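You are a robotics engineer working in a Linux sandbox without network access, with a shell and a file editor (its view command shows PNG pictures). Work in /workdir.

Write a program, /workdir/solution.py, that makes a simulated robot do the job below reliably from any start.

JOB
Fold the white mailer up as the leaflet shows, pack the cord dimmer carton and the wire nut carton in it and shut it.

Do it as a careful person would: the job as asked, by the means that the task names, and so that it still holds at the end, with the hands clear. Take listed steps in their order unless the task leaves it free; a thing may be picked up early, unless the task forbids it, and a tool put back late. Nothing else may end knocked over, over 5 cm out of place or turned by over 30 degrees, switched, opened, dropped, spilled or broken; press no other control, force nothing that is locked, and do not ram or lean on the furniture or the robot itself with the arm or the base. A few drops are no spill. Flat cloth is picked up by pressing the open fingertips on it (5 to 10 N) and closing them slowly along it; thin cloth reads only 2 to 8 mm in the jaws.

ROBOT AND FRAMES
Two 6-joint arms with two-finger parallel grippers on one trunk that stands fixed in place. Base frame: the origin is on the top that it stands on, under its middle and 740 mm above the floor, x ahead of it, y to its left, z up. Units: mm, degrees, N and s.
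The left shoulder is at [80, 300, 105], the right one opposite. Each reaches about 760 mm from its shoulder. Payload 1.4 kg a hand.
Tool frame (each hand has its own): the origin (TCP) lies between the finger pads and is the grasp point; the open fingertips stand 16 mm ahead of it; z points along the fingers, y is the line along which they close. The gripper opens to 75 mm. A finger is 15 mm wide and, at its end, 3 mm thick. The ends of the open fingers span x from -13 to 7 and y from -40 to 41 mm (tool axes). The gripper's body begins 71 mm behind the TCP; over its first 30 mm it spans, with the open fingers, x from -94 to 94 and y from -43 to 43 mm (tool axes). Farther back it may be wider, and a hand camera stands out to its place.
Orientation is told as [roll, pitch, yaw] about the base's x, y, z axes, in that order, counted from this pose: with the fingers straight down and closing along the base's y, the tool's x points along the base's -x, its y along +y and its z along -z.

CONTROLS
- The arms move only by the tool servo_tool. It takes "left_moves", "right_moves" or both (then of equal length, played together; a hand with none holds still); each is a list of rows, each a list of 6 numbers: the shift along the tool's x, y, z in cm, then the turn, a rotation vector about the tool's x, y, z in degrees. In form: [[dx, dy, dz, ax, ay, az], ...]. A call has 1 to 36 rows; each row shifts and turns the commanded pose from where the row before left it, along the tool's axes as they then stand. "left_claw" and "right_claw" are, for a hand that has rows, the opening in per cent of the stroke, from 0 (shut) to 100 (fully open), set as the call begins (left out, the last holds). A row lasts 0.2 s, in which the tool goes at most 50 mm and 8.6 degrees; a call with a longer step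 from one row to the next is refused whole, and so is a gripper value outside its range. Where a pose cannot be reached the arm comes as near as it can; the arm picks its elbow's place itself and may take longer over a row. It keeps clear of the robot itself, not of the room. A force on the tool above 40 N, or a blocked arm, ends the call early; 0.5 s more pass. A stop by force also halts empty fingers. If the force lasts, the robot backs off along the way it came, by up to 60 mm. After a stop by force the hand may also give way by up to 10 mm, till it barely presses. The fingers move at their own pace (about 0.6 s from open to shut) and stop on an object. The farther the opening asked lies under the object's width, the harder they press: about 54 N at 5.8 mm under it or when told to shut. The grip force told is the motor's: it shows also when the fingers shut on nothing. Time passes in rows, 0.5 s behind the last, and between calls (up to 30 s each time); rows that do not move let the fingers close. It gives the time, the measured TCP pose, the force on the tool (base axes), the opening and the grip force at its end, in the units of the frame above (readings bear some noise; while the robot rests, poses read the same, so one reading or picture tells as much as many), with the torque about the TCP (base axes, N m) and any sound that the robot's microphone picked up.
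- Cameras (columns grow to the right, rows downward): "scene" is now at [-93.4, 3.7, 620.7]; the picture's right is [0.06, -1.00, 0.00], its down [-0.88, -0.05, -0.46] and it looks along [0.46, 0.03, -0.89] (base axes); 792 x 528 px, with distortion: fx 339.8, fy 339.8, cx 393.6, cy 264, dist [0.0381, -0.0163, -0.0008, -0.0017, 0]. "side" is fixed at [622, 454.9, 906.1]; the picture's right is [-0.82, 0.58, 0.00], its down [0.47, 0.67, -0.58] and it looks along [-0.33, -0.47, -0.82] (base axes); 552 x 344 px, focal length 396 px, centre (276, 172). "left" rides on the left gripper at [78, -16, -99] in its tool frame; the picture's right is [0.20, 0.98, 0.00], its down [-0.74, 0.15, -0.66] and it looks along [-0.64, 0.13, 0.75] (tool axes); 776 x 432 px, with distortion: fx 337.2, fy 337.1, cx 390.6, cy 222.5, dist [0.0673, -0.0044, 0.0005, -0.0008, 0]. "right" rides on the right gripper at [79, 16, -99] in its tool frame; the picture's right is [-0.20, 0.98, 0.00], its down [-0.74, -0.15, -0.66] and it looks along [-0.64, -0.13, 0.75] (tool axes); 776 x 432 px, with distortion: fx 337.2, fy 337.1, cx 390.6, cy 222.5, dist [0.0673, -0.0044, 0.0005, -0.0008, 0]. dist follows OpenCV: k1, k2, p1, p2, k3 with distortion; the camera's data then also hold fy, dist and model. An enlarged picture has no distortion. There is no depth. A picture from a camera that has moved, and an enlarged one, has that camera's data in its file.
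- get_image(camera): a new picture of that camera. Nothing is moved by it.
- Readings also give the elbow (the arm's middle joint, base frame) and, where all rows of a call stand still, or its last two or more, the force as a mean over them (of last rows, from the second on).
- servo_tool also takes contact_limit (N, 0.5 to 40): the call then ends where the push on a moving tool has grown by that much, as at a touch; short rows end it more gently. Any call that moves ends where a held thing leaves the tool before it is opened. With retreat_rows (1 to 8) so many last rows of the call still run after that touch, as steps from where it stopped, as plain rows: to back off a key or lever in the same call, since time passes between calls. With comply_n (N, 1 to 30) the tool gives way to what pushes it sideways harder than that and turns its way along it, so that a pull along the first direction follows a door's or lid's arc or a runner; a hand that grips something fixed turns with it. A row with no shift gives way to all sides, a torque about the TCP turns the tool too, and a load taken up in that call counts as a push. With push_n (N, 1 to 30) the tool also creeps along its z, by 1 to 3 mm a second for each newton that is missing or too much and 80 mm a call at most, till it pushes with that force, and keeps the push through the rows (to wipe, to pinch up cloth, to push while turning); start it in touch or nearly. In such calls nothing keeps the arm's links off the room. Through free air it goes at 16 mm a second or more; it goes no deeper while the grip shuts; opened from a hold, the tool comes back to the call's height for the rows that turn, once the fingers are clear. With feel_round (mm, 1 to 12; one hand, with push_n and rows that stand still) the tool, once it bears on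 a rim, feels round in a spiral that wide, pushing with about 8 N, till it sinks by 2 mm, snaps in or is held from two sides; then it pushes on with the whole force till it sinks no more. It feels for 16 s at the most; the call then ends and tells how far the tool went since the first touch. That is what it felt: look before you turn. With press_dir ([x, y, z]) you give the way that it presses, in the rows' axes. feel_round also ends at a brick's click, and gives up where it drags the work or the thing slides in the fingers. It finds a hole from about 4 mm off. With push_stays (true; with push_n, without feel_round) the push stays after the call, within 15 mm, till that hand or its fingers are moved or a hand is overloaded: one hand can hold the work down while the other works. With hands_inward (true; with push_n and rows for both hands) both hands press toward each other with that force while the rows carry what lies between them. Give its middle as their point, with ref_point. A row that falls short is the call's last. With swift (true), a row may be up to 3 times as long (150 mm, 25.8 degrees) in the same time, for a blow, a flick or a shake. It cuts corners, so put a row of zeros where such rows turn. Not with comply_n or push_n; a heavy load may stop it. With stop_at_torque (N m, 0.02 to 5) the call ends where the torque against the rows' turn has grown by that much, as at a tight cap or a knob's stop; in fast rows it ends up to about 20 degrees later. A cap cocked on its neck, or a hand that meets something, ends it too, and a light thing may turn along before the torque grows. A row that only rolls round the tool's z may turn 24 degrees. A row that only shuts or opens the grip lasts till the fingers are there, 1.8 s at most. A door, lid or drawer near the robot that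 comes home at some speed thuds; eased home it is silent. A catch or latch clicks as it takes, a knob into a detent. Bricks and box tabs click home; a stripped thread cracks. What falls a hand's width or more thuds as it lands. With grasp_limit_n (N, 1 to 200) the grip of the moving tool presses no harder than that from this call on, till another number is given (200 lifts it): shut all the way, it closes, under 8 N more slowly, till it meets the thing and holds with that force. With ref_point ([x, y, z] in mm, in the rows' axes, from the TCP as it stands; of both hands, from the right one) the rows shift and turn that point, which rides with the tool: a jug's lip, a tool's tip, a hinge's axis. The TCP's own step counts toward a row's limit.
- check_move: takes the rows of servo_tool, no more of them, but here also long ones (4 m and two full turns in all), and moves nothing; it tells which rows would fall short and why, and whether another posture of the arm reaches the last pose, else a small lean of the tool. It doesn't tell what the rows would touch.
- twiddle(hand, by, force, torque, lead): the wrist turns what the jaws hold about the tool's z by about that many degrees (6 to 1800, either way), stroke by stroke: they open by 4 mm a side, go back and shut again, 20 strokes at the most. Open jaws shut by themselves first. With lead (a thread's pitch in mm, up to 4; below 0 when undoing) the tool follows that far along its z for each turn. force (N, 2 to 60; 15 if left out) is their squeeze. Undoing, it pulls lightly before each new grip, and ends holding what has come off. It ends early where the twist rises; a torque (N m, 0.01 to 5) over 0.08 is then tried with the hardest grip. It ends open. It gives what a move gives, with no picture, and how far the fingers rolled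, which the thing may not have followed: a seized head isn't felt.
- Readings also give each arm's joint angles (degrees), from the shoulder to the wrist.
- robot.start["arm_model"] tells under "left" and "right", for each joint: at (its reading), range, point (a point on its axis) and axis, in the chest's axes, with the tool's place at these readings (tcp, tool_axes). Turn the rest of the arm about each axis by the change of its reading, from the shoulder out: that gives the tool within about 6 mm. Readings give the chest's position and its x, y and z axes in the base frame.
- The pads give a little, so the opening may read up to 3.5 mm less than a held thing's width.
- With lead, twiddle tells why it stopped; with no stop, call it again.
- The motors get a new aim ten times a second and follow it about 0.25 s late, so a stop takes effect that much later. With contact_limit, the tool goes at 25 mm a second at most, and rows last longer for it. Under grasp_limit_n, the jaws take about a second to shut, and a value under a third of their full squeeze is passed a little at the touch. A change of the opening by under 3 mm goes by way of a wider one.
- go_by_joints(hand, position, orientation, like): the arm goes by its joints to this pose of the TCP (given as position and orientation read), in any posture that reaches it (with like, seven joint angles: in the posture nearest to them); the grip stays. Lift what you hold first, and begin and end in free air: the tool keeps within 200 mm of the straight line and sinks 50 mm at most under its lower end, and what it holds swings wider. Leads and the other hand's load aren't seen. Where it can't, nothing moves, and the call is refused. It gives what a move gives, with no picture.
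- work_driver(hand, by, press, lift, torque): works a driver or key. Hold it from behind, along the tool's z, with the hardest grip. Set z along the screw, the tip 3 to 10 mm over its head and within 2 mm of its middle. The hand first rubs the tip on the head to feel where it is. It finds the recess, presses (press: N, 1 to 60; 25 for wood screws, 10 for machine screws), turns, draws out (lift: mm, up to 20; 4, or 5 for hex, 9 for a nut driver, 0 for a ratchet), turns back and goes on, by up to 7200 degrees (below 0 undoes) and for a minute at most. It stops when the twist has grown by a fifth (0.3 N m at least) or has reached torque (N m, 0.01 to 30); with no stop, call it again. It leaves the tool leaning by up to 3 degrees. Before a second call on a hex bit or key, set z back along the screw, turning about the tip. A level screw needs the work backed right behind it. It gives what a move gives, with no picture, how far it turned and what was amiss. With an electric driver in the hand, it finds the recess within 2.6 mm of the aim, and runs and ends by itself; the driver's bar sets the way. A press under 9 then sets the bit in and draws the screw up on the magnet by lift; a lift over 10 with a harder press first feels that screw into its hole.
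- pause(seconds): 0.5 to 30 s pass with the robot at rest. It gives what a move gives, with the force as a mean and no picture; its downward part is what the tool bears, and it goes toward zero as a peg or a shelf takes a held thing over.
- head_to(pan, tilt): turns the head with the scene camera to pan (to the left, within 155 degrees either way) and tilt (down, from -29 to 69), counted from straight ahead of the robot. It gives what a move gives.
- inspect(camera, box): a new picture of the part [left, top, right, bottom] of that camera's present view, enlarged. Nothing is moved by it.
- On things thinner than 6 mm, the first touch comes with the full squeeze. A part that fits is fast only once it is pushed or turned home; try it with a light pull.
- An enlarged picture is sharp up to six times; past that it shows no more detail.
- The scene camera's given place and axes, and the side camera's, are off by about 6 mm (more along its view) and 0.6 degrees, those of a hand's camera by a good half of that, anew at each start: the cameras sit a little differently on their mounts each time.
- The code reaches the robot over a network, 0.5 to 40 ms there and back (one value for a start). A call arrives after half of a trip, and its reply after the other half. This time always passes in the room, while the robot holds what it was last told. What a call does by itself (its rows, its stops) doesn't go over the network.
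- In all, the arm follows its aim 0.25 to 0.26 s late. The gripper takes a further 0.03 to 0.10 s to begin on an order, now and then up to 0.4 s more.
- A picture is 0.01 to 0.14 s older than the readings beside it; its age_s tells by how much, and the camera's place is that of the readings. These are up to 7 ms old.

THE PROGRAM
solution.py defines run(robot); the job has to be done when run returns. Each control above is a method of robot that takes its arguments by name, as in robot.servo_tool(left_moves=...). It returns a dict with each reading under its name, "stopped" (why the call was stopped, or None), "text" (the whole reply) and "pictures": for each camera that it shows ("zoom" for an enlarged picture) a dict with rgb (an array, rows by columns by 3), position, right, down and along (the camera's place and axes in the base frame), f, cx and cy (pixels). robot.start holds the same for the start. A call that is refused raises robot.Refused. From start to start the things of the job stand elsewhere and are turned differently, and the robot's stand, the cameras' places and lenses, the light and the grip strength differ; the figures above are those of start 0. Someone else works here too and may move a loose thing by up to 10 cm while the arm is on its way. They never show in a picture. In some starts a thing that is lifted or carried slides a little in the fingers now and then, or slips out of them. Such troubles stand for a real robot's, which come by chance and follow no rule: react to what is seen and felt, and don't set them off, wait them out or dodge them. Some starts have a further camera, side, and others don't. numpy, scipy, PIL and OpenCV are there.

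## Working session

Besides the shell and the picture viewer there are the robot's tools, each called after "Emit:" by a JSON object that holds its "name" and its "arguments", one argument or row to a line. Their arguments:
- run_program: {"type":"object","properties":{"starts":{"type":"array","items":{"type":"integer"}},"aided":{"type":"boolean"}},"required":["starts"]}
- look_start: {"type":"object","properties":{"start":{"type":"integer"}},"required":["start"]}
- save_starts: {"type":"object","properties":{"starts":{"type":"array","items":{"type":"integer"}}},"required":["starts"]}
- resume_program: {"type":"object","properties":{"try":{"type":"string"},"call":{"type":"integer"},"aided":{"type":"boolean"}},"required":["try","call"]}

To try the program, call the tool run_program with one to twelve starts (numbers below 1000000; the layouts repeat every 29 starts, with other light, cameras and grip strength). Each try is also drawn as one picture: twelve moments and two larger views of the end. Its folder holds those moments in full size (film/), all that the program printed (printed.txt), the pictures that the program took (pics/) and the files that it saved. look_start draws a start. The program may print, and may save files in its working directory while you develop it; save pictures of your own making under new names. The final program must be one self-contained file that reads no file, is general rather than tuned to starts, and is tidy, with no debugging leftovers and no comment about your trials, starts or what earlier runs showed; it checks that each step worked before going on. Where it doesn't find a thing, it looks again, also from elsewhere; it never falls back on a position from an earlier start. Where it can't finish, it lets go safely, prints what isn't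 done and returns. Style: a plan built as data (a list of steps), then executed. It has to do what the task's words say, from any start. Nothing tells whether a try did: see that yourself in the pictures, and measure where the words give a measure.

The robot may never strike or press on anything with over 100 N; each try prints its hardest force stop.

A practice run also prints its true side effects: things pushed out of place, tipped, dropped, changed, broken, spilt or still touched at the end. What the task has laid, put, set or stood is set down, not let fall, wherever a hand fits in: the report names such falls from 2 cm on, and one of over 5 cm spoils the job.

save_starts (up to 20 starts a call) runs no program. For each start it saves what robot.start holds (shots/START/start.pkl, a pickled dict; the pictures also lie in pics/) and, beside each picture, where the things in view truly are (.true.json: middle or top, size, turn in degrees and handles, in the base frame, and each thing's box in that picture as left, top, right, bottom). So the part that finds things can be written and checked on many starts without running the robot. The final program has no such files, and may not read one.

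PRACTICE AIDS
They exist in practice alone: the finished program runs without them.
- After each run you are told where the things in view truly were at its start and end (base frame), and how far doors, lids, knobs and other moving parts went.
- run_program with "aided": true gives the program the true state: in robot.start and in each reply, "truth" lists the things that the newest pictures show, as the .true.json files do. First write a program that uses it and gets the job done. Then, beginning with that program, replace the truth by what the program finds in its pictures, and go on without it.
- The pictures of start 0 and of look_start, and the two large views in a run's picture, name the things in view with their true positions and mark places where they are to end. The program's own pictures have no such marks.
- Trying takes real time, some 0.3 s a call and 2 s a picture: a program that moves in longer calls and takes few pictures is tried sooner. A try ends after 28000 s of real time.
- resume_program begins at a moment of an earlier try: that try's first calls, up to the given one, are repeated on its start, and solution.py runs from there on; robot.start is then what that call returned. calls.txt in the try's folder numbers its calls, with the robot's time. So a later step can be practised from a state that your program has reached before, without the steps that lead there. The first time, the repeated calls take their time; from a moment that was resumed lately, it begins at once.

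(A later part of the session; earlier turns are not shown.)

```bash
cd /workdir && cat src/a_geom.py src/b_rig.py src/c_card.py
```

```text
import itertools
import re
from collections import Counter

import cv2
import numpy as np
from scipy.optimize import least_squares
from scipy.spatial import ConvexHull
from scipy.spatial.transform import Rotation

# ---------------------------------------------------------------- poses

X, Y, Z = np.eye(3)


def unit(v):
    v = np.asarray(v, float)
    return v / np.linalg.norm(v)


def pose(p=(0, 0, 0), R=np.eye(3)):
    T = np.eye(4)
    T[:3, :3], T[:3, 3] = R, p
    return T


def rot(axis, degrees):
    return cv2.Rodrigues(unit(axis) * np.radians(degrees))[0]


def turn(point, axis, degrees):
    """The turn about a line."""
    R = rot(axis, degrees)
    return pose(np.asarray(point, float) - R @ point, R)


def twist(x):
    return pose(x[:3], cv2.Rodrigues(np.radians(x[3:6]))[0])


def untwist(T):
    return np.r_[T[:3, 3], np.degrees(cv2.Rodrigues(T[:3, :3])[0][:, 0])]


def flat(x, y, yaw):
    return pose((x, y, 0), rot(Z, yaw))


def yaw_of(T):
    return np.degrees(np.arctan2(T[1, 0], T[0, 0]))


def inv(T):
    return pose(-T[:3, :3].T @ T[:3, 3], T[:3, :3].T)


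def apply(T, points):
    return np.asarray(points, float) @ T[:3, :3].T + T[:3, 3]


def gap(A, B):
    """Millimetres and degrees between two poses."""
    d = untwist(inv(A) @ B)
    return np.linalg.norm(d[:3]), np.linalg.norm(d[3:])


def line(A, B, mm=30, deg=7):
    """Poses from A (left out) to B, at most mm and deg apart."""
    d, a = gap(A, B)
    n = max(1, int(np.ceil(max(d / mm, a / deg))))
    step = untwist(inv(A) @ B)
    return [A @ twist(step * (i + 1) / n) for i in range(n)]


def raised(T, dz):
    return pose((0, 0, dz)) @ T


def block(x, y, z):
    return np.array(list(itertools.product(x, y, z)), float)


def distance(points, a, b):
    """How near the points come to the stretch from a to b."""
    points, way = points - a, np.subtract(b, a)
    return np.linalg.norm(points - np.outer(np.clip(points @ way / (way @ way), 0, 1), way), axis=1).min()


# ---------------------------------------------------------------- arm kinematics

SIDE = {'left': 1, 'right': -1}
OTHER = {'left': 'right', 'right': 'left'}
LOW = np.array([-148, -88, 2, -88, 2, -118.])
HIGH = np.array([173, 118, 175, 88, 178, 118.])
STIFFNESS = np.array([300, 400, 300, 14, 14, 8.5]) * 1000
SAG = np.array([0, 1.3, 0, 7, 5, 0]) / 1000
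MAST = (0, 0, 0), (-160, 0, 540)
UPPER, FORE, FORE_BEND, WRIST, HAND_Z, HAND_X = 264.0, 252.25, 13.76, 74.0, 166.3, 44.0


def joints_for(hand, T):
    """The joint angles for a tool pose; the elbow's is below its range if the pose is too far."""
    s, R = SIDE[hand], T[:3, :3]
    wrist = T[:3, 3] - HAND_Z * R[:, 2] - HAND_X * R[:, 0] - [60, 300 * s, 105]
    swing = np.arctan2(wrist[1], wrist[0])
    out = np.array([np.cos(swing), np.sin(swing), 0])
    across = np.array([-out[1], out[0], 0])
    pitch = (np.arctan2(R[:, 2] @ out, R[2, 2]) + np.pi / 4) % (2 * np.pi) - np.pi / 4
    r, z = wrist @ out - 20 - WRIST * np.sin(pitch), wrist[2] - WRIST * np.cos(pitch)
    c = (r * r + z * z - UPPER ** 2 - FORE ** 2) / (2 * UPPER * FORE)
    bend = np.arccos(np.clip(c, -1, 1))
    shoulder = np.arctan2(r, z) - np.arctan2(FORE * np.sin(bend), UPPER + FORE * np.cos(bend))
    elbow = bend + np.radians(FORE_BEND)
    back = np.sin(pitch) * Z - np.cos(pitch) * out
    roll = np.arctan2(R[:, 1] @ back, -R[:, 0] @ back)
    tilt = np.pi / 2 + s * np.arcsin(np.clip(R[:, 2] @ across, -1, 1))
    q = np.degrees([-s * swing, shoulder, elbow, pitch - shoulder - elbow, tilt, -s * roll])
    if abs(c) > 1:
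        q[2] = -100
    return q


def links(hand, q):
    """The frames from the arm's foot to its tool."""
    s = SIDE[hand]
    frames = [pose((60, 300 * s, 105), rot(Z, -s * q[0]))]
    for p, axis, angle in (((20, 0, 0), Y, q[1]), ((0, 0, UPPER), Y, q[2] - FORE_BEND),
                           ((0, 0, FORE), Y, q[3] + FORE_BEND), ((0, 0, WRIST), X, -s * (q[4] - 90)),
                           ((0, 0, 0), Z, -s * q[5]), ((HAND_X, 0, HAND_Z), Z, 0)):
        frames.append(frames[-1] @ pose(p, rot(axis, angle)))
    return frames


def sag(q):
    """How far the hand's weight bends each joint beyond its reading."""
    upper, fore, pitch, tilt = np.radians([q[1], q[1] + q[2] - FORE_BEND, q[1:4].sum(), q[4] - 90])
    wrist = (WRIST + 76 * np.cos(tilt)) * np.sin(pitch)
    reach = UPPER * np.sin(upper) + FORE * np.sin(fore) + wrist
    return SAG * [0, reach, 0, wrist, 76 * np.sin(tilt) * np.cos(pitch), 0]


def read_pose(reply, hand):
    R = Rotation.from_euler('xyz', reply[hand + '_orientation'], degrees=True).as_matrix()
    return pose(reply[hand + '_position'], R @ np.diag([-1., 1., -1.]))


def hand_parts(width):
    """The fingers, the gripper's body, the wrist and the camera as convex sets of points in the tool's frame."""
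    outline = (7, 16, 2), (-4, 16, 2), (7, -60, 26), (-96, -58, 26)
    fingers = [np.array([(x, s * (width / 2 + y), z) for x, z, thick in outline for y in (0, thick)]) for s in (1, -1)]
    return fingers + [block((-96, 7), (-45, 45), (-90, -62)), block((-75, -13), (-31, 31), (-195, -90)),
                      block((0, 105), (-32, 32), (-130, -85))]


HAND = np.vstack(hand_parts(75))


class Arm:
    """One arm, with what its readings are off by: in the joints, at the foot and at the camera."""

    def __init__(self, hand):
        self.hand = hand
        self.errors = np.zeros((3, 6))

    def joints(self, T):
        q = joints_for(self.hand, inv(twist(self.errors[1])) @ T) - self.errors[0]
        return q - sag(q - sag(q))

    def at(self, q):
        return twist(self.errors[1]) @ links(self.hand, q + sag(q) + self.errors[0])[-1]

    def margin(self, T):
        q = self.joints(T)
        return min((q - LOW).min(), (HIGH - q).min())

    def room(self, T):
        """The least of the joints' margin and the hand's distance from its own arm and from the mast."""
        q, points = self.joints(T), apply(T, HAND)
        frames = links(self.hand, q)
        foot, shoulder, elbow = (F[:3, 3] for F in frames[:3])
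        motor = apply(frames[3], [(-75, 0, 74)])
        return min((q - LOW).min(), (HIGH - q).min(), distance(points, foot * [1, 1, 0], foot) - 55,
                   distance(points, shoulder, elbow) - 45, distance(points, *MAST) - 50, distance(motor, *MAST) - 85)

    def between(self, A, B):
        """Poses from A (left out) to B, joint by joint."""
        a, b = self.joints(A), self.joints(B)
        for n in itertools.count(max(1, int(abs(b - a).max() / 12))):
            path = [self.at(a + (b - a) * k / n) for k in range(n + 1)]
            if all(np.less(gap(P, Q), (42, 8)).all() for P, Q in zip(path, path[1:])):
                return path[1:]

    def true(self, reading):
        return self.at(joints_for(self.hand, reading))

    def reading(self, T):
        return links(self.hand, self.joints(T))[-1]

    def loaded(self, T, force, at=(1, 0, 16)):
        """Where to aim so that the soft joints rest at T while the tool's point `at` exerts this force."""
        q, point = self.joints(T), apply(T, at)
        slope = np.array([apply(self.at(q + 0.01 * e), at) - point for e in np.eye(6)]) / np.radians(0.01)
        return self.at(q + np.degrees(slope @ force / STIFFNESS))


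# ---------------------------------------------------------------- driving the arms

TIP = (1, 0, 16)


class Trouble(Exception):
    """A step did not go as it should."""


class Rig:
    """The robot, commanded in true poses."""

    def __init__(self, robot):
        self.robot, self.reply = robot, robot.start
        self.arm = {h: Arm(h) for h in SIDE}
        self.aim = {h: read_pose(self.reply, h) for h in SIDE}

    def now(self, hand):
        return self.arm[hand].true(read_pose(self.reply, hand))

    def goal(self, hand):
        return self.arm[hand].true(self.aim[hand])

    def width(self, hand):
        return self.reply[hand + '_width']

    def play(self, paths, widths=None, carrying=False, **options):
        """Runs one list of poses for each hand; tells whether all were run.
        Card that leaves the fingers ends a call; unless something is being carried, the move goes on."""
        rows, restarts = {}, 0 if carrying else 3
        for hand, path in paths.items():
            if min(self.arm[hand].margin(T) for T in path) < 0:
                raise Trouble('a pose is out of the %s arm\'s reach' % hand)
            rows[hand] = [self.arm[hand].reading(T) for T in path]
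        while any(rows.values()):
            count, call = min(36, max(len(r) for r in rows.values())), dict(options)
            for hand, aims in rows.items():
                rows[hand] = aims = aims + (aims[-1:] or [self.aim[hand]]) * (count - len(aims))
                steps = [untwist(inv(A) @ B) for A, B in zip([self.aim[hand]] + aims, aims[:count])]
                call[hand + '_moves'] = (np.array(steps) * [.1, .1, .1, 1, 1, 1]).tolist()
                if widths and hand in widths:
                    call[hand + '_claw'] = float(np.clip(widths[hand] / 0.75, 0, 100))
            self.reply = self.robot.servo_tool(**call)
            stop, short = self.reply['stopped'], 'out of reach' in self.reply['text']
            for hand, aims in rows.items():
                self.aim[hand] = read_pose(self.reply, hand) if stop or short else aims[count - 1]
            if short:
                raise Trouble('an arm fell short of its pose')
            if not stop:
                rows = {hand: aims[count:] for hand, aims in rows.items()}
            elif 'left the tool' in stop and restarts:
                row = re.search(r'row (\d+)', stop)
                k, restarts = min(int(row[1]), count) - 1 if row else count - 1, restarts - 1
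                rows = {hand: line(self.aim[hand], aims[k]) + aims[k + 1:] for hand, aims in rows.items()}
            else:
                return False
        return True

    def go(self, hand, *poses, width=None, mm=30, deg=7, **options):
        """Moves one hand straight through the poses."""
        path = [self.goal(hand)]
        for T in poses:
            path += line(path[-1], T, mm, deg)
        return self.play({hand: path[1:]}, None if width is None else {hand: width}, **options)

    def grip(self, hand, width, force=200, rows=3):
        self.play({hand: [self.goal(hand)] * rows}, {hand: width}, grasp_limit_n=force)

    def go_both(self, targets, widths=None, mm=30, deg=7):
        """Moves the hands straight to their poses, at the same time."""
        return self.play({h: line(self.goal(h), T, mm, deg) for h, T in targets.items()}, widths)

    def travel(self, targets, widths=None):
        """Moves the hands through free air, joint by joint."""
        return self.play({h: self.arm[h].between(self.goal(h), T) for h, T in targets.items()}, widths)

    def anchor(self, hand):
        """Tells the arm its aim outright, so that no error of the steps before stays in it."""
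        T = self.aim[hand]
        angles = Rotation.from_matrix(T[:3, :3] @ np.diag([-1., 1., -1.])).as_euler('xyz', degrees=True)
        self.reply = self.robot.go_by_joints(hand=hand, position=T[:3, 3].tolist(), orientation=angles.tolist(),
                                             like=np.ravel(self.reply[hand + '_joint angles']).tolist())

    def steer(self, paths, axes=(1, 1, 1), rows=4, rounds=3, most=30):
        """Follows the paths against a load: along `axes`, what the tips trail by is added to the aim."""
        lead = {h: np.zeros(3) for h in paths}
        count = max(len(p) for p in paths.values())
        for first in range(0, count + rounds * rows, rows):
            parts = {h: p[first:first + rows] or p[-1:] for h, p in paths.items()}
            self.play({h: [pose(lead[h]) @ T for T in part] for h, part in parts.items()})
            trail = {h: (apply(part[-1], TIP) - apply(self.now(h), TIP)) * axes for h, part in parts.items()}
            worst = max(np.linalg.norm(t) for t in trail.values())
            if first + rows >= count and worst < 1.2:
                break
            for hand in paths:
                lead[hand] += trail[hand]
                lead[hand] *= min(1, most / (np.linalg.norm(lead[hand]) + 1e-9))
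        return worst

    def wait(self, seconds):
        self.reply = self.robot.pause(seconds=seconds)


def tool(point, side, lean=(0, 0), at=TIP):
    """The tool pose that has its point `at` on `point`, its x toward `side`, and leans toward x and y."""
    z = -unit([np.tan(np.radians(lean[0])), np.tan(np.radians(lean[1])), 1])
    x = unit(np.asarray(side, float) - z * (z @ side))
    R = np.column_stack([x, np.cross(z, x), z])
    return pose(np.asarray(point, float) - R @ at, R)


def toward(azimuth):
    return np.array([np.cos(np.radians(azimuth)), np.sin(np.radians(azimuth)), 0])


def leaning(azimuth, tilt, spin):
    """The axes of a tool that stands with its x toward `spin` and is then leant toward `azimuth`."""
    return rot(toward(azimuth + 90), tilt) @ np.column_stack([toward(spin), toward(spin - 90), -Z])


def placed(point, R, at=TIP):
    return pose(np.asarray(point, float) - R @ at, R)


def pointing(point, back, side):
    """The tool with its tip on `point`, its wrist toward `back` and its x toward `side`."""
    z = -unit(back)
    x = unit(np.asarray(side, float) - z * (z @ side))
    return placed(point, np.column_stack([x, np.cross(z, x), z]))


def poking(point, normal, R):
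    """The shut tool with its tip against a face at `point`."""
    tip = np.array([(x, y, 16) for x in (-4, 7) for y in (-2, 2)]) @ R.T
    middle = tip.mean(0)
    return pose(point - middle + normal * ((middle - tip) @ normal).max(), R)


def backed(T, mm):
    return T @ pose((0, 0, -mm))


def sided(hand, T):
    """A pose of the left hand, or its mirror image for the right one."""
    mirror = np.diag([1., SIDE[hand], 1, 1])
    return mirror @ T @ mirror


def level(T):
    return flat(T[0, 3], T[1, 3], yaw_of(T))


def parked(hand, swung=0):
    """A pose in which the arm leaves the work in view; it can be swung outward about its foot."""
    return sided(hand, turn((60, 300, 0), Z, swung) @ placed((270, 300, 150), leaning(180, 30, 120)))


# ---------------------------------------------------------------- the mailer
# Its frame lies under the middle of its floor, x toward the front wall. Outlines are those of the flat blank.
# Left and right are as seen from before the front wall.

def both_halves(half):
    return half + [(x, -y) for x, y in reversed(half)]


def mailer_panels():
    """For each panel: its parent, a point on its crease, the crease's axis and its outline."""
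    panels = {
        'floor': (None, None, None, both_halves([(51.5, 88.3), (-51.5, 88.3)])),
        'front': ('floor', (51.5, 0), -Y, both_halves([(114.6, 86.5), (51.5, 86.5)])),
        'back': ('floor', (-51.5, 0), Y, both_halves([(-51.5, 86.5), (-115.8, 86.5)])),
        'lid': ('back', (-114.5, 0), Y, both_halves([(-114.5, 78.5), (-215, 78.5)])),
        'flap': ('lid', (-213.6, 0), Y, both_halves([(-213.6, 72.7), (-252, 72.7), (-266, 66.8), (-271.9, 53)]))}
    ear = [(112.8, 85), (111.3, 108.3), (97, 132.7), (54.5, 132.7), (54.5, 85)]
    for hand, s in SIDE.items():
        for name, parent, y, outline in (
                ('front ear', 'front', 85, ear),
                ('back ear', 'back', 85, [(-x, y) for x, y in reversed(ear)]),
                ('outer', 'floor', 88.3, [(53.4, 88.3), (53.4, 152.7), (-53.4, 152.7), (-53.4, 88.3)]),
                ('top', hand + ' outer', 151.3, [(49.4, 151.3), (49.4, 158), (-49.4, 158), (-49.4, 151.3)]),
                ('inner', hand + ' top', 158, [(49.4, 158), (46.3, 219.65), (-46.3, 219.65), (-49.4, 158)]),
                ('wing', 'lid', 77, [(-116.7, 77), (-121.5, 94), (-131.1, 108), (-144.3, 120.6), (-160, 131.1),
                                     (-189.2, 131.1), (-208.5, 77)])):
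            panels[hand + ' ' + name] = (parent, (0, -s * y), -s * X, [(a, -s * b) for a, b in outline])
    return panels


PANELS = mailer_panels()


def folded(angles):
    """For each panel, the pose that takes it from the flat blank to where these crease angles put it."""
    frames = {}
    for name, (parent, point, axis, _) in PANELS.items():
        frames[name] = frames[parent] @ turn((*point, 1.5), axis, angles.get(name, 0)) if parent else np.eye(4)
    return frames
```

```bash
cd /workdir && cat src/d_see.py src/e_cal.py
```

```text
# ---------------------------------------------------------------- pictures

class View:
    """A picture, its camera's pose, and which of its pixels are not covered by the robot."""

    def __init__(self, picture, reply, camera='scene'):
        self.lens, self.rgb = picture, picture['rgb'].astype('f4')
        axes = np.column_stack([picture['right'], picture['down'], picture['along']])
        self.pose = pose(picture['position'], Rotation.from_matrix(axes).as_matrix())
        self.sight = camera, self.pose, read_pose(reply, camera) if camera in SIDE else None
        self.free = np.ones(self.rgb.shape[:2], 'f4')
        cube = block(*[(-42, 42)] * 3)
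        solids = [np.vstack([cube * [1, 1, .5] + 20 * Z, cube / 2 + np.multiply(MAST[1], .75)])]
        for hand in SIDE:
            frames = links(hand, joints_for(hand, read_pose(reply, hand)))
            solids += [apply(frames[-1], part) for part in hand_parts(reply[hand + '_width'])]
            spine = [frames[0][:3, 3] * [1, 1, .3]] + [F[:3, 3] for F in frames[1:5]]
            solids += [np.vstack([a + cube, b + cube]) for a, b in zip(spine, spine[1:])]
        for solid in solids:
            if apply(inv(self.pose), solid)[:, 2].min() > 15:
                cv2.fillConvexPoly(self.free, cv2.convexHull(self.project(solid).astype('i4')), 0)
        self.free = cv2.erode(self.free, np.ones((7, 7)), borderValue=0)
        red, green, blue = np.moveaxis(cv2.GaussianBlur(self.rgb, (0, 0), 0.8), -1, 0)
        self.blue, self.green, self.pale = blue / np.percentile(blue, 98), green, blue / (red + 12)

    def project(self, points, camera=None):
        d = apply(inv(self.pose if camera is None else camera), points)
        x, y = np.moveaxis(d[..., :2] / np.maximum(d[..., 2:], 5), -1, 0)
        k1, k2, p1, p2, k3 = self.lens.get('dist', np.zeros(5))
        r2 = np.minimum(x * x + y * y, 3.5)
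        gain = 1 + k1 * r2 + k2 * r2 ** 2 + k3 * r2 ** 3
        u = x * gain + 2 * p1 * x * y + p2 * (r2 + 2 * x * x)
        v = y * gain + p1 * (r2 + 2 * y * y) + 2 * p2 * x * y
        f = self.lens['f']
        return np.stack([f * u + self.lens['cx'], self.lens.get('fy', f) * v + self.lens['cy']], -1)

    def wood(self):
        """The paleness and the brightness of the table top."""
        wooden = (abs(self.pale - 0.56) < 0.17) & (self.green > 80) & (self.free > 0)
        return (np.median(self.pale[wooden]), np.median(self.green[wooden])) if wooden.any() else (0.6, 150)

    def card(self):
        """How much each pixel looks like white card, from 0 to 1."""
        pale, bright = self.wood()
        return np.clip((self.pale - pale - 0.05) / 0.1, 0, 1) * np.clip((self.green / bright - 0.55) / 0.2, 0, 1)

    def from_above(self, image, centre, span, step):
        """The image laid on the level plane through `centre`, zero where the robot covers it. Rows run along y."""
        offsets = np.arange(-(span // step), span // step + 1) * step
        grid = np.stack([*np.meshgrid(offsets, offsets), np.zeros((len(offsets),) * 2)], -1) + centre
        return sample(image * self.free, self.project(grid))


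def sample(image, uv):
    return cv2.remap(image.astype('f4'), uv[..., 0].astype('f4'), uv[..., 1].astype('f4'), cv2.INTER_LINEAR)


def search(view, likeness, faces, guess, yaws, radius, step, height=0):
    """The level pose near `guess` at which these faces, each with its expected likeness, best match the picture."""
    eye, centre = view.pose[:3, 3], np.r_[guess[:2, 3], height]
    size = max(np.linalg.norm(points, axis=1).max() for points, _ in faces) * 1.5 + 8 * step
    half, reach = int(size // step), int(radius // step)
    alike, unlike = (view.from_above(image, centre, (half + reach) * step, step) for image in (likeness, 1 - likeness))
    best = (-np.inf, None)
    for yaw in yaws:
        stencil = np.zeros((2 * half + 1,) * 2, 'f4')
        for points, value in faces:
            P = apply(guess @ flat(0, 0, yaw), points)
            P = eye + (P - eye) * (eye[2] - height) / np.maximum(eye[2] - P[:, 2:], 20) - centre
            hull = cv2.convexHull(((P[:, :2] / step + half) * 16).astype('i4'))
            cv2.fillConvexPoly(stencil, hull, value, shift=4)
        ring = cv2.dilate(abs(stencil), cv2.getStructuringElement(cv2.MORPH_ELLIPSE, (15, 15))) * (stencil == 0)
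        match = cv2.matchTemplate(alike, stencil - ring, cv2.TM_CCORR) - cv2.matchTemplate(unlike, stencil, cv2.TM_CCORR)
        _, score, _, at = cv2.minMaxLoc(match / abs(stencil).sum())
        if score > best[0]:
            best = score, flat(*(np.subtract(at, reach) * step), 0) @ guess @ flat(0, 0, yaw)
    return best


def card_faces(angles):
    return [(apply(F, [(*p, 1.5) for p in PANELS[name][3]]), 1) for name, F in folded(angles).items()]


def panel_rims(spacing=4):
    """Points along the panels' outlines: the panel's number, the point and the outward direction there."""
    rims = []
    for k, (_, _, _, outline) in enumerate(PANELS.values()):
        corners = np.array([(x, y, 0) for x, y in outline])
        for a, b in zip(corners, np.roll(corners, -1, 0)):
            out, length = unit(np.cross(b - a, Z)), np.linalg.norm(b - a)
            out *= np.sign(out @ (a - corners.mean(0)))
            points = [a + (b - a) * u / length for u in np.linspace(2.5, length - 2.5, int(length / spacing))]
            rims += [(k, p, out) for p in points if abs(p[:2]).min() > 12 and length > 8]
    return [np.array(column) for column in zip(*rims)]


RIMS = panel_rims()


def each(frames, points):
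    """Each point moved by its own frame."""
    return np.einsum('nij,nj->ni', frames[:, :3, :3], points) + frames[:, :3, 3]


def open_rims(eye, frames):
    """The rim points, on the faces turned to the eye, where the card is seen to end."""
    panel, points, out = RIMS
    local_eye = np.array([apply(inv(F), eye) for F in frames])[panel]
    sight = local_eye - points
    points = points + np.outer(sight[:, 2] > 1.5, 3 * Z)
    seen = abs(sight[:, 2] - 1.5) > 0.1 * np.linalg.norm(sight, axis=1)
    here, beyond = each(frames[panel], points), each(frames[panel], RIMS[1] + 3.5 * out + 1.5 * Z)
    for k, (F, (_, _, _, outline)) in enumerate(zip(frames, PANELS.values())):
        sides = ConvexHull(outline).equations
        e, p, b = (apply(inv(F), P) - 1.5 * Z for P in (eye, here, beyond))
        t = p[:, 2] / (p[:, 2] - e[2] + 1e-9)
        within = [(P[:, :2] @ sides[:, :2].T + sides[:, 2]).max(1) < 0.5 for P in (p + t[:, None] * (e - p), b)]
        covered, joined = within[0] & (t > 0.006) & (t < 1), within[1] & (abs(b[:, 2]) < 2)
        seen &= (panel == k) | ~(covered | joined)
    return panel[seen], points[seen], out[seen]


def find_edges(view, uv, normals, reach):
    """Along each normal, where the picture turns from card to something darker or browner, and how sharply."""
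    offsets = np.arange(-reach - 1.5, reach + 1.51, 0.5)
    places = uv[:, None] + normals[:, None] * offsets[:, None]
    blue, pale, free = (sample(image, places) for image in (view.blue, view.pale, view.free))
    drop = np.maximum(blue[:, :-4] - blue[:, 4:], 1.2 * (pale[:, :-4] - pale[:, 4:]))
    drop *= (free[:, :-4] > 0.99) & (free[:, 4:] > 0.99)
    offsets, rows = offsets[2:-2], np.arange(len(uv))
    k = np.argmax((drop * np.exp(-0.5 * (offsets / (1.2 * reach)) ** 2))[:, 1:-1], 1) + 1
    a, b, c = drop[rows, k - 1], drop[rows, k], drop[rows, k + 1]
    found = offsets[k] + 0.5 * np.clip(0.5 * (a - c) / np.minimum(a - 2 * b + c, -1e-6), -1, 1)
    return uv + normals * found[:, None], b


def trace(view, place, spread, reaches):
    """Fits the numbers x of place(x) = (camera, panel frames) to the card's edges in the picture.
    Gives them, their covariance, and for each rim point in view its panel and whether it lies on an edge."""
    x, spread = np.zeros(len(spread)), np.asarray(spread, float)
    for reach in reaches:
        camera, frames = place(x)
        panel, points, out = open_rims(camera[:3, 3], frames)
        uv, along, outward = (view.project(each(frames[panel], points + d), camera) for d in (0, np.cross(out, Z), out))
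        normals = (along - uv) @ [[0, -1], [1, 0]]
        normals *= np.sign((normals * (outward - uv)).sum(1))[:, None] / (np.hypot(*normals.T)[:, None] + 1e-9)
        shown = sample(view.free, uv[None])[0] > 0.99 if len(uv) else np.zeros(0, bool)
        if shown.sum() < 20:
            return x, np.diag(spread ** 2), panel[shown], np.zeros(shown.sum(), bool)
        panel, points, normals = panel[shown], points[shown], normals[shown]
        edges, sharpness = find_edges(view, uv[shown], normals, reach)

        def misfit(x):
            camera, frames = place(x)
            off = ((view.project(each(frames[panel], points), camera) - edges) * normals).sum(1)
            return np.r_[off * (sharpness > 0.06), x / spread * reach / 4]

        fit = least_squares(misfit, x, loss='cauchy', f_scale=reach / 4, x_scale=spread, max_nfev=12)
        x = fit.x
    on_edge = (sharpness > 0.06) & (abs(fit.fun[:len(panel)]) < reach / 2)
    return x, np.linalg.inv(fit.jac.T @ fit.jac + np.diag(1 / spread ** 2)), panel, on_edge


# ---------------------------------------------------------------- calibration on the flat blank

FLAT = np.array(list(folded({}).values()))
ERROR_SPREAD = np.repeat([2, 2, 5, .8, 3, .3] * 2 + [9, .6], 3)


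class Calibration:
    """Finds what the arms' readings and the cameras' poses are off by, from pictures of the flat blank."""

    def __init__(self, arms):
        self.arms, self.scene = arms, np.zeros(6)
        self.sightings, self.blanks = [], []

    def camera(self, name, told, reading):
        """The true pose of a camera, from the pose told for it and the reading of its hand."""
        if name in SIDE:
            return self.arms[name].true(reading) @ inv(reading) @ told @ twist(self.arms[name].errors[2])
        return pose(told[:3, 3]) @ twist(self.scene) @ pose(R=told[:3, :3])

    def add(self, view):
        """Keeps the camera's pose against the newest blank, if the picture shows it well."""
        guess = flat(*self.blanks[-1])
        for blank in (guess, search(view, view.card(), card_faces({}), guess, range(-6, 7, 2), 40, 4)[1]):
            first = inv(blank) @ view.pose
            x, cov, _, on_edge = trace(view, lambda x: (first @ twist(x), FLAT), [20] * 3 + [5] * 3, (28, 16, 8, 4, 2))
            if on_edge.sum() > 50 and on_edge.mean() > 0.75:
                noise = np.diag([.3] * 3 + [.07] * 3) ** 2 * (1 if view.sight[0] in SIDE else 0.1)
                weights = np.linalg.inv(np.linalg.cholesky(cov + noise))
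                self.sightings.append((view.sight, len(self.blanks) - 1, first @ twist(x), weights))
                return

    def solve(self):
        """Fits all errors at once; tells how many pictures from each camera agree with them."""
        def misfit(x):
            self.arms['left'].errors, self.arms['right'].errors = x[:36].reshape(2, 3, 6)
            self.scene, self.blanks = x[36:42], list(x[42:].reshape(-1, 3))
            return np.ravel([weights @ untwist(inv(flat(*self.blanks[k]) @ seen) @ self.camera(*sight))
                             for sight, k, seen, weights in self.sightings])

        x = np.r_[np.zeros(42), np.ravel(self.blanks)]
        prior, first = 1 / np.r_[ERROR_SPREAD, np.full(len(x) - 42, 50)] ** 2, x.copy()
        for tolerance in (100, 30, 10, 5, 3, 3):
            off = misfit(x)
            slope = np.array([misfit(x + 1e-4 * e) - off for e in np.eye(len(x))]).T / 1e-4
            trust = np.repeat(1 / (1 + (off.reshape(-1, 6) ** 2).mean(1) / tolerance ** 2) ** 2, 6)
            x = x - np.linalg.solve(slope.T * trust @ slope + np.diag(prior), slope.T * trust @ off + prior * (x - first))
        agree = abs(misfit(x).reshape(-1, 6)).max(1) < 7
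        return Counter(sight[0] for (sight, *_), good in zip(self.sightings, agree) if good)


def viewpoints(arm, start, other, blank, count, seed):
    """Poses, as unlike each other as can be, from which the hand's camera sees the blank; safe in this order."""
    def safe(T):
        points = apply(T, HAND)
        return (points[:, 2].min() > 42 and points[:, 0].min() > 30 and abs(points[:, 1]).max() < 450
                and arm.room(T) > 8 and distance(points, *apply(other, [TIP, (-44, 0, -190)])) > 170)

    random, options = np.random.default_rng(seed), []
    for _ in range(2500):
        azimuth, spin, tilt, x, y, height = random.uniform((0, 0, 0, -130, -90, 45), (360, 360, 58, 60, 90, 110))
        R = leaning(azimuth, tilt, spin)
        eye, along = R @ (78, 0, -115) + height * Z, R @ (-.64, 0, .75)
        T = placed(apply(blank, (x, y, height)) - (eye - along * eye[2] / along[2]), R)
        if along[2] < -0.5 and safe(T):
            options.append(T)
    if not options:
        return []
    joints, picked = np.array([arm.joints(T) for T in options]) * [1, 1, 1, 1, 1, .4], [0]
    while len(picked) < count:
        picked.append(np.linalg.norm(joints[:, None] - joints[picked], axis=2).min(1).argmax())
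    tour = [start]
    for k in sorted(picked, key=lambda k: joints[k, 5]):
        if all(apply(T, HAND)[:, 2].min() > 30 and arm.room(T) > 2 for T in arm.between(tour[-1], options[k])):
            tour.append(options[k])
    return tour[1:]
```

```bash
cd /workdir && for f in dev/g1.py dev/g2.py dev/g3.py dev/g4.py dev/g5.py; do echo "#### $f"; cat $f; done
```

```text
#### dev/g1.py

HOME = {h: tool([340, 340 * s, 110], -X) for h, s in SIDE.items()}
def drag(g, M, goal, depth=3):
    P = {h: tool([0, 118 * s, 3], -X, (0, 0)) for h, s in SIDE.items()}
    g.travel({h: raised(M @ P[h], 60) for h in SIDE}, {h: 30 for h in SIDE})
    g.go_both({h: raised(M @ P[h], -depth) for h in SIDE})
    path = line(M, goal, 12, 3)
    g.steer({h: [raised(K @ P[h], -depth) for K in path] for h in SIDE}, (1, 1, 0))
    for h in SIDE: rep(g, h, goal, 'dragged')
    g.go_both({h: raised(goal @ P[h], -depth) for h in SIDE})
    g.go_both({h: raised(goal @ P[h], 60) for h in SIDE})
def roll(g, M, top=13, lim=13, d=14):
    h = 'left'
    P = lambda a, w, d, x=44: M @ tool([x, 40, 3 - d], Y, (-a, 0), (1, -w / 2, 16))
    g.travel({h: P(-2.5, 75, -50)}, {h: 75}); g.go(h, P(-2.5, 75, -8), P(-2.5, 75, 0), P(-2.5, 75, d))
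    g.grip(h, 45, lim, 1); w = g.width(h); rep(g, h, M, 'closed', (1, -w / 2, 16))
    x = apply(inv(M) @ g.now(h), (1, -w / 2, 16))[0]
    g.go(h, P(top, w, d, x), deg=3); rep(g, h, M, 'roll', (1, -g.width(h) / 2, 16))
    g.wait(5)
    g.go(h, P(top * .5, g.width(h), 12, x), deg=4)
    g.go(h, P(top * .5, 75, 10, x), width=75, grasp_limit_n=200)
    g.go(h, P(top * .4, 75, -2, x), P(0, 75, -50, x))
def front(g, M):
    h, o = 'left', 'right'
    B = M @ placed([-175, -110, 3], leaning(240, 8, 150))
    G = pointing([51.5 + 35, 66, 1.5], toward(30), toward(120))
    W = lambda a: M @ folded({'front': a})['front'] @ G
    R = (inv(M) @ W(40))[:3, :3]
    low = (7, -18, 16) if R[2, 1] > 0 else (7, 18, 16)
    E = lambda x, z: M @ placed([x, 70, z], R, low)
    g.travel({o: raised(B, 50), h: E(126, 40)}, {o: 10, h: 30})
    g.go_both({o: raised(B, -8), h: E(124, -0.5)}); rep(g, o, M, 'B'); rep(g, h, M, 'A', low)
    g.go(h, E(106, -0.5), mm=5); rep(g, h, M, 'under', low)
    g.go(h, W(40), mm=6); rep(g, h, M, 'in'); snap(g)
    g.grip(h, 0); rep(g, h, M, 'pinch')
    g.play({h: [raised(W(a), -6) for a in np.linspace(45, 142, 16)]}); rep(g, h, M, 'fold'); snap(g)
    g.wait(9); rep(g, h, M, 'held')
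    g.play({h: [raised(W(a), -2) for a in np.linspace(136, 84, 9)]}); rep(g, h, M, 'back')
    g.go(o, raised(B, 60))
G = pointing([51.5 + 35, 66, 1.5], toward(30), toward(120))
def level(T): return flat(T[0, 3], T[1, 3], yaw_of(T))
def swing(g, M):
    h, o = 'left', 'right'
    grip = folded({'front': 84})['front'] @ G
    goal = flat(322, -5, -4)
    B = placed([-94, -68, 3], leaning(221, 40, 292))
    g.play({h: [K @ grip for K in line(M, goal, 10, 3)]})
    M = level(g.now(h) @ inv(grip)); print('est', M[:2, 3], yaw_of(M)); rep(g, h, M, 'shifted')
    g.travel({o: raised(M @ B, 60)}, {o: 0}); g.go(o, M @ B); g.go(o, M @ turn(apply(B, (1, 0, -209)), toward(311), -4.5) @ raised(B, -4)); rep(g, o, M, 'B')
    def S(phi, strut=14):
        K = M @ turn([-51.5, 0, 1.5], -Y, phi) @ pose((-strut, 0, 0))
        return K @ folded({'front': 84 - .45 * phi})['front'] @ G
    g.go(h, S(0), mm=6); rep(g, h, M, 'strut')
    for k in range(0, 100, 26):
        g.play({h: [S(p) for p in np.linspace(k + 5, k + 26, 5)]}); rep(g, h, M, 'swing')
    snap(g); g.wait(9); rep(g, h, M, 'held'); rep(g, o, M, 'B')
    g.play({h: [S(p, 10) for p in np.linspace(98, 62, 8)]})
    g.go(o, M @ B, raised(M @ B, 8), backed(raised(M @ B, 8), 60), pose((0, -150, 0)) @ backed(raised(M @ B, 8), 60))
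    g.play({h: [S(p, 0) for p in np.linspace(55, 0, 12)]}); rep(g, h, M, 'down')
    g.go(h, M @ grip, width=30); g.go(h, backed(M @ grip, 70))
def run(robot):
    g = rig1(robot); M = flat(275, -3, 27)
    g.go('right', raised(g.goal('right'), 70))
    swing(g, M); M = tlook(g); snap(g)
#### dev/g2.py
def wedge(g, M):
    h, o = 'left', 'right'
    B = M @ placed([-175, -110, 3], leaning(240, 8, 150))
    W = lambda a: M @ folded({'front': a})['front'] @ G
    R = (inv(M) @ W(40))[:3, :3]
    low = (7, -18, 16) if R[2, 1] > 0 else (7, 18, 16)
    E = lambda x, z: M @ placed([x, 70, z], R, low)
    g.travel({o: raised(B, 50), h: E(126, 40)}, {o: 10, h: 30})
    g.go_both({o: raised(B, -8), h: E(124, -0.5)})
    g.go(h, E(106, -0.5), mm=5)
    g.go(h, W(40), mm=6)
    g.grip(h, 0); rep(g, h, M, 'pinch')
    g.play({h: [raised(W(a), -4) for a in np.linspace(45, 80, 6)]}); rep(g, h, M, 'fold')
    g.go(o, raised(B, 60))
def swing(g, M):
    h, o = 'left', 'right'
    A = g.arm[h]; CREASE = np.array([51.5, 0, 1.5])
    grip = inv(M @ folded({'front': 80})['front']) @ g.now(h)
    def W(M, c, wall): return M @ pose(c - CREASE) @ folded({'front': wall})['front'] @ grip
    def arc(phi): return np.array([-51.5 + 103 * np.cos(np.radians(phi)), 0, 1.5 + 103 * np.sin(np.radians(phi))])
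    def wall(phi): return np.interp(phi, [0, 50, 85, 120, 141], [80, 72, 76, 98, 114])
    def crease(M): return apply(inv(M) @ g.now(h) @ inv(grip), CREASE)
    at = apply(inv(grip), CREASE + [0, 60, 0])
    goal = flat(322, -5, -4)
    B = placed([-94, -64, 3], leaning(221, 40, 292))
    g.play({h: [W(K, CREASE, 80) for K in line(M, goal, 12, 4)]})
    M = level(g.now(h) @ inv(W(np.eye(4), CREASE, 80)))
    g.travel({o: raised(M @ B, 60)}, {o: 0}); g.go(o, M @ B); g.go(o, g.arm[o].loaded(M @ B, -18 * Z))
    def L(phi, strut, push, slide=0):
        return A.loaded(W(M, arc(phi) + slide * X, wall(phi)), M[:3, :3] @ rot(-Y, phi) @ [-strut, 0, push], at)
    g.play({h: [L(p, 4 + p / 60, 1 + p / 50, -6) for p in np.linspace(6, 117, 19)]}); print(crease(M), angs(g))
    g.go(o, M @ B, backed(M @ B, 55), pose((0, -45, 125)) @ backed(M @ B, 55), placed((270, -300, 150), leaning(180, 30, 240)))
    g.play({h: [L(p, 5, 4, -4) for p in np.linspace(122, 141, 4)]}); print(crease(M), angs(g))
    rep(g, h, M, 'shut'); g.wait(9)
    g.play({h: [L(p, 5, 1, 4) for p in np.linspace(135, 100, 6)]}); print(crease(M), angs(g))
    g.play({h: [L(p, 5, -1.5, 8) for p in np.linspace(95, 55, 8)]}); print(crease(M), angs(g))
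    end, M = M, flat(305, -10, 0); Ms = [end @ twist(untwist(inv(end) @ M) * u) for u in np.linspace(0, 1, 10)[1:]]
    g.play({h: [W(K, arc(p), wall(p)) for K, p in zip(Ms, np.linspace(48, 0, 9))]}); rep(g, h, M, 'down')
    g.play({h: [raised(W(M, CREASE, a), -4) for a in np.linspace(85, 120, 6)]}); rep(g, h, M, 'front')
    g.wait(9); snap(g)
    g.go(h, W(M, CREASE, 75)); g.grip(h, 60); tlook(g)
def run(robot):
    g = rig1(robot); checked(robot); M = flat(275, -3, 27)
    wedge(g, M); swing(g, flat(273, -2, 27))
#### dev/g3.py
OTHER = {'left': 'right', 'right': 'left'}
PARK = {h: placed((270, 300 * s, 150), leaning(180, 30, 180 - 60 * s)) for h, s in SIDE.items()}
def mirror(T):
    F = np.diag([1., -1, 1, 1]); return F @ T @ F
def sided(hand, T): return T if hand == 'left' else mirror(T)
def spin(g, M):
    h = 'left'; F = folded({'front': 72})['front']
    g.go(h, M @ F @ G); g.grip(h, 0)
    grip = inv(M) @ g.now(h)
    g.play({h: [flat(300, 0, a) @ grip for a in np.linspace(7, 116, 16)]})
    M = level(g.now(h) @ inv(grip)); print('est', M[:2, 3], yaw_of(M), angs(g))
    G2 = pointing([51.5 + 35, -25, 1.5], toward(0), toward(-90))
    g.grip(h, 40, rows=2); g.go(h, backed(g.goal(h), 70))
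    g.travel({h: backed(M @ F @ G2, 70)}); g.go(h, M @ F @ G2); g.grip(h, 0)
    grip = inv(M) @ g.now(h)
    g.play({h: [K @ grip for K in line(M, flat(285, 0, 180), 12, 6)]})
    M = level(g.now(h) @ inv(grip)); print('est', M[:2, 3], yaw_of(M), angs(g))
    g.grip(h, 40, rows=2); g.go(h, backed(g.goal(h), 70))
    return M
def press(g, o, N):
    B = N @ sided(o, placed((0, 180, 3), leaning(90, 20, 90)))
    g.travel({o: backed(B, 70)}, {o: 66}); g.go(o, B); g.go(o, g.arm[o].loaded(B, -22 * Z)); return B
def ear_name(h, wall): return '%s %s ear' % (OTHER[h], wall)
def backpose(h, M, lean, a, off=0):
    name = ear_name(h, 'back'); F = M @ folded({'back': lean, name: a})[name]; u = np.clip((a - 15) / 130, 0, 1)
    R = (M @ flat(0, 0, 180) @ sided(h, pose(R=leaning(*[np.interp(a, [10, 65, 145], v) for v in ((93, 120, 172), (56, 54, 36), (182, 215, 90))]))))[:3, :3]
    return pose(-M[:3, 0] * off) @ poking(apply(F, (-51.5 - 12 - 8 * u, -SIDE[h] * (123 - u), 0)), F[:3, 2], R)
def frontpose(h, M, lean, a, turned=0):
    name = ear_name(h, 'front'); G = sided(h, pointing([51.5 + 34, -85 - 33, 1.5], toward(-8), toward(82)))
    return M @ folded({'front': lean, name: a})[name] @ turn(apply(G, TIP), -SIDE[h] * X, turned) @ G
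def back_ear(g, h, M, lean=69, top=133):
    P = lambda a, off=0: backpose(h, M, lean, a, off)
    g.travel({h: backed(P(0, 24), 60)}, {h: 0}); g.go(h, P(0, 24))
    g.go(h, *[P(a) for a in np.linspace(0, top, 16)], mm=9, deg=8.4); rep(g, h, M, 'back')
    g.wait(2)
    g.go(h, *[P(a) for a in np.linspace(top - 8, 110, 4)], deg=8.4); g.go(h, raised(P(110), 75))
def front_ear(g, h, M, lean=78, top=140):
    P = lambda a, t=0: frontpose(h, M, lean, a, t)
    g.travel({h: backed(P(0, 22), 60)}, {h: 34}); g.go(h, P(0, 22))
    g.play({h: [P(a, 22 - a) for a in np.linspace(0, 22, 5)]}, {h: 0})
    g.play({h: [P(a) for a in np.linspace(29, top, 17)]}); rep(g, h, M, 'front')
    g.wait(2)
    g.go(h, *[P(a) for a in np.linspace(top - 7, 80, 9)], frontpose(h, M, 88, 80), frontpose(h, M, 84, 78)); g.grip(h, 30, rows=2); g.go(h, backed(g.goal(h), 60))
def wallpose(h, M, a, off=0):
    F = M @ folded({'front': a})['front']; R = (M @ flat(0, 0, 180) @ sided(h, pose(R=leaning(150, np.interp(a, [70, 120], [34, 16]), 95))))[:3, :3]
    return poking(apply(F, (51.5 + 52, -SIDE[h] * 35, -off)), F[:3, 2], R), F[:3, 2]
def set_front(g, h, M, lean=70):
    P = lambda a, off=0: wallpose(h, M, a, off)[0]
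    g.travel({h: raised(P(lean, 18), 50)}, {h: 0}); g.go(h, P(lean, 18), P(lean), *[P(a) for a in np.linspace(lean + 10, 140, 8)]); rep(g, h, M, 'wall')
    for F in (8, 14, 20):
        T, n = wallpose(h, M, 142 + F / 4); g.go(h, g.arm[h].loaded(T, F * unit(n - 0.5 * Z))); rep(g, h, M, F)
    g.wait(9); rep(g, h, M, 'held')
    g.go(h, *[P(a) for a in np.linspace(135, 75, 7)], P(75, 10), raised(P(75, 10), 50)); tlook(g)
def run(robot):
    g = rig1(robot); checked(robot); M = tlook(g); N = M @ flat(0, 0, 180)
    for h in SIDE:
        o = OTHER[h]; g.travel({h: PARK[h]}); B = press(g, o, N)
        if h == 'left': set_front(g, h, M)
        back_ear(g, h, M); front_ear(g, h, M)
        g.go(o, B, backed(B, 70))
    g.travel(PARK); tlook(g)
#### dev/g4.py
def worker(u, z, lo, lr, x, w):
    return placed((x, u, z), rot(X, -lo) @ leaning(180, lr, 180), (1, -w / 2, 16))
def holder(lean):
    F = flat(0, 0, 180) @ folded({'front': lean})['front']
    return F @ pointing([51.5 + 38, -24, 1.5], toward(-44), toward(-134))
EDGE = (-13.3, 0, 5.6)
def stay(z): return placed((0, 93, z), leaning(90, 44, 270), EDGE)
RAISE = [(194, 25, 55, 5, -12), (183, 50, 55, 10, -12), (167, 75, 52, 15, -12), (150, 93, 48, 20, -12), (131, 106, 42, 25, -12), (110, 113, 36, 28, -12), (88, 116, 30, 30, -12), (68, 112, 24, 32, -12)]
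AGAIN = [(160, 98, 32, 30, -8), (125, 104, 30, 30, -8), (95, 108, 28, 32, -8), (72, 107, 24, 34, -8)]
OVER = [(54, 102, 20, 35, -8), (46, 86, 17, 37, -4), (46, 68, 15, 38, 0)]
DOWN = [(44, 54, 10, 40, 4), (42, 40, 5, 41, 8), (41, 22, 0, 41, 9)]
def crease_side(g, h, M, lean):
    o = OTHER[h]; N = M @ flat(0, 0, 180); W = lambda k, w=0: N @ sided(h, worker(*k, w)); H = lambda a: N @ sided(o, holder(a))
    g.travel({o: backed(H(lean), 65), h: W((250, 60, 55, 0, -12))}, {o: 30, h: 0}); g.go_both({o: H(lean), h: W((240, 6, 55, 0, -12))}); g.grip(o, 0)
    tilt = N @ turn((0, -88 * SIDE[h], 0), X * SIDE[h], 5) @ inv(N)
    g.go(o, raised(tilt @ H(max(lean, 76)), 5))
    g.go(h, W((197, 5, 55, 0, -12)), mm=10)
    g.go(o, H(max(lean, 84)), g.arm[o].loaded(H(max(lean, 84)), -20 * Z), mm=10)
    g.go(h, *[W(k) for k in RAISE + OVER], mm=12); rep(g, h, M, 'over')
    g.go(h, *[W(k) for k in OVER[::-1] + AGAIN[::-1]], mm=20)
    g.go(o, H(lean)); g.grip(o, 30, rows=2); g.go(o, backed(H(lean), 60))
def latch(g, h, M):
    o = OTHER[h]; N = M @ flat(0, 0, 180); W = lambda k, w=50: N @ sided(h, worker(*k, w)); S = lambda z: N @ sided(o, stay(z))
    g.travel({o: S(110), h: W(AGAIN[0])}, {o: 68, h: 50}); g.go(o, S(66)); g.go(o, g.arm[o].loaded(S(63.4), -12 * Z, EDGE), mm=5); rep(g, o, M, 'touch', EDGE)
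    for w, z in ((54, 61), (42, 58), (30, 55), (18, 52)):
        g.go(o, g.arm[o].loaded(S(z), -15 * Z, EDGE), width=w); rep(g, o, M, w, EDGE)
    snap(g)
    g.go(h, *[W(k) for k in AGAIN + OVER], mm=12); rep(g, h, M, 'over'); snap(g)
    g.go(h, *[W(k) for k in DOWN], mm=12); rep(g, h, M, 'down')
    g.go(h, W((59, 20, 0, 41, 9), 32), width=32, mm=8); rep(g, h, M, 'light')
    g.go(h, W((80, 20, 0, 41, 9), 10), width=0); g.wait(1); rep(g, h, M, 'squeeze'); snap(g); print(g.reply['text'][:200])
    g.grip(h, 30); g.go(h, backed(g.goal(h), 70)); g.go(o, S(52), S(110))
def run(robot):
    g = rig1(robot); checked(robot); crease_side(g, 'left', flat(285, -3, 180.7), 70); M = tlook(g); latch(g, 'left', M); tlook(g)
#### dev/g5.py
def lidgrip(lean):
    return flat(0, 0, 180) @ folded({'back': lean})['back'] @ pointing([-114.5 - 42, -66, 1.5], toward(250), toward(340))
def back_ear(g, h, M, lean=69, top=135):
    P = lambda a, off=0: backpose(h, M, lean, a, off)
    g.travel({h: backed(P(0, 24), 60)}, {h: 0}); g.go(h, P(0, 24))
    g.go(h, *[P(a) for a in np.linspace(0, top, 16)], mm=9, deg=8.4); rep(g, h, M, 'back')
    g.wait(9)
    g.go(h, *[P(a) for a in np.linspace(top - 8, 110, 4)], deg=8.4); g.go(h, raised(P(110), 75))
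def front_ear(g, h, M, lean=85, top=149, rest=-20):
    P = lambda a, t=0: frontpose(h, M, lean, a, t)
    g.travel({h: backed(P(rest, 18 - rest), 60)}, {h: 48}); g.go(h, P(rest, 18 - rest))
    g.play({h: [P(a, 18 - a) for a in np.linspace(rest, 18, 7)]}, {h: 0})
    g.play({h: [P(a) for a in np.linspace(25, top, 17)]}); rep(g, h, M, 'front')
    g.wait(8)
    g.go(h, *[P(a) for a in np.linspace(top - 7, 115, 5)]); g.grip(h, 26, rows=2); g.go(h, backed(g.goal(h), 60)); tlook(g)
def set_front(g, h, M, lean=70):
    P = lambda a, off=0: wallpose(h, M, a, off)[0]
    g.travel({h: raised(P(lean, 18), 50)}, {h: 0}); g.go(h, P(lean, 18), P(lean), *[P(a) for a in np.linspace(lean + 10, 140, 8)])
    for F, a in ((12, 146), (20, 150)):
        T, n = wallpose(h, M, a); g.go(h, g.arm[h].loaded(T, F * unit(n - 0.5 * Z)))
    g.wait(11); rep(g, h, M, 'held')
    g.go(h, *[P(a) for a in np.linspace(142, 85, 7)], P(85, 12), raised(P(85, 12), 50)); tlook(g)
def side(g, h, M, lean):
    o = OTHER[h]; N = M @ flat(0, 0, 180); W = lambda k, w=0: N @ sided(h, worker(*k, w)); H = lambda a: N @ sided(o, lidgrip(a))
    near = turn(apply(backed(H(lean), 68), TIP), Z, 10 * SIDE[o]) @ backed(H(lean), 68); up = max(lean, 84)
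    g.travel({o: near, h: W((250, 60, 55, 0, -12))}, {o: 50, h: 0}); g.go_both({o: H(lean), h: W((240, 6, 55, 0, -12))}); g.grip(o, 0); rep(g, o, N, 'grip')
    tilt = N @ turn((0, -88 * SIDE[h], 0), X * SIDE[h], 5) @ inv(N)
    g.go(o, H(up), raised(tilt @ H(up), 3)); rep(g, o, N, 'tilt')
    g.go(h, W((197, 5, 55, 0, -12)), mm=10)
    g.go(o, H(up), g.arm[o].loaded(H(up), -18 * Z), mm=10); rep(g, o, N, 'press')
    g.go(h, *[W(k) for k in RAISE[:2]], mm=12); rep(g, h, N, 'raising')
    g.go(h, *[W(k) for k in RAISE[2:]], mm=12); rep(g, h, N, 'raised')
    g.go(h, W(RAISE[-1], 50), width=50, mm=9)
    g.go(h, *[W(k, 50) for k in OVER], mm=12); rep(g, h, N, 'over')
    g.go(o, g.arm[o].loaded(H(91), -12 * Z - 2.5 * N[:3, 0]))
    g.go(h, *[W(k, 50) for k in DOWN], mm=12); rep(g, h, N, 'down')
    g.go(h, W((59, 20, 0, 41, 9), 32), width=32, mm=8)
    g.go(h, W((80, 21, 0, 39, 9), 10), width=0); rep(g, h, N, 'squeeze')
    g.grip(h, 0, 8, 2); g.go(h, W((80, 10, 0, 39, 9), 10), mm=3); rep(g, h, N, 'slid')
    g.go(h, W((80, 14, 0, 39, 9), 10), width=30, grasp_limit_n=200); g.go(h, backed(g.goal(h), 80))
    P = lambda z: N @ sided(h, placed((0, 84, z), leaning(180, 18, 90), (1.5, 0, 16)))
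    g.go(h, P(100), width=0); g.go(h, P(69), P(66), g.arm[h].loaded(P(66), -22 * Z)); rep(g, h, N, 'home')
    g.go(o, H(90), H(83), mm=6); rep(g, o, N, 'back'); g.grip(o, 44); g.go(o, backed(H(85), 73))
    g.go(h, P(66), P(100)); g.travel(PARK)
def run(robot):
    g = rig1(robot); M = tlook(g)
    for h in SIDE:
        o = OTHER[h]; g.travel({h: PARK[h]}); B = press(g, o, M @ flat(0, 0, 180))
        if h == 'left': set_front(g, h, M)
        back_ear(g, h, M); front_ear(g, h, M)
        g.go(o, B, backed(B, 70)); M = tmailer(g)
    g.travel(PARK); M = tlook(g)
    side(g, 'left', M, 68); M = tlook(g)
    side(g, 'right', M, 86); M = tlook(g); snap(g, (285, 0, 40), 200)
```

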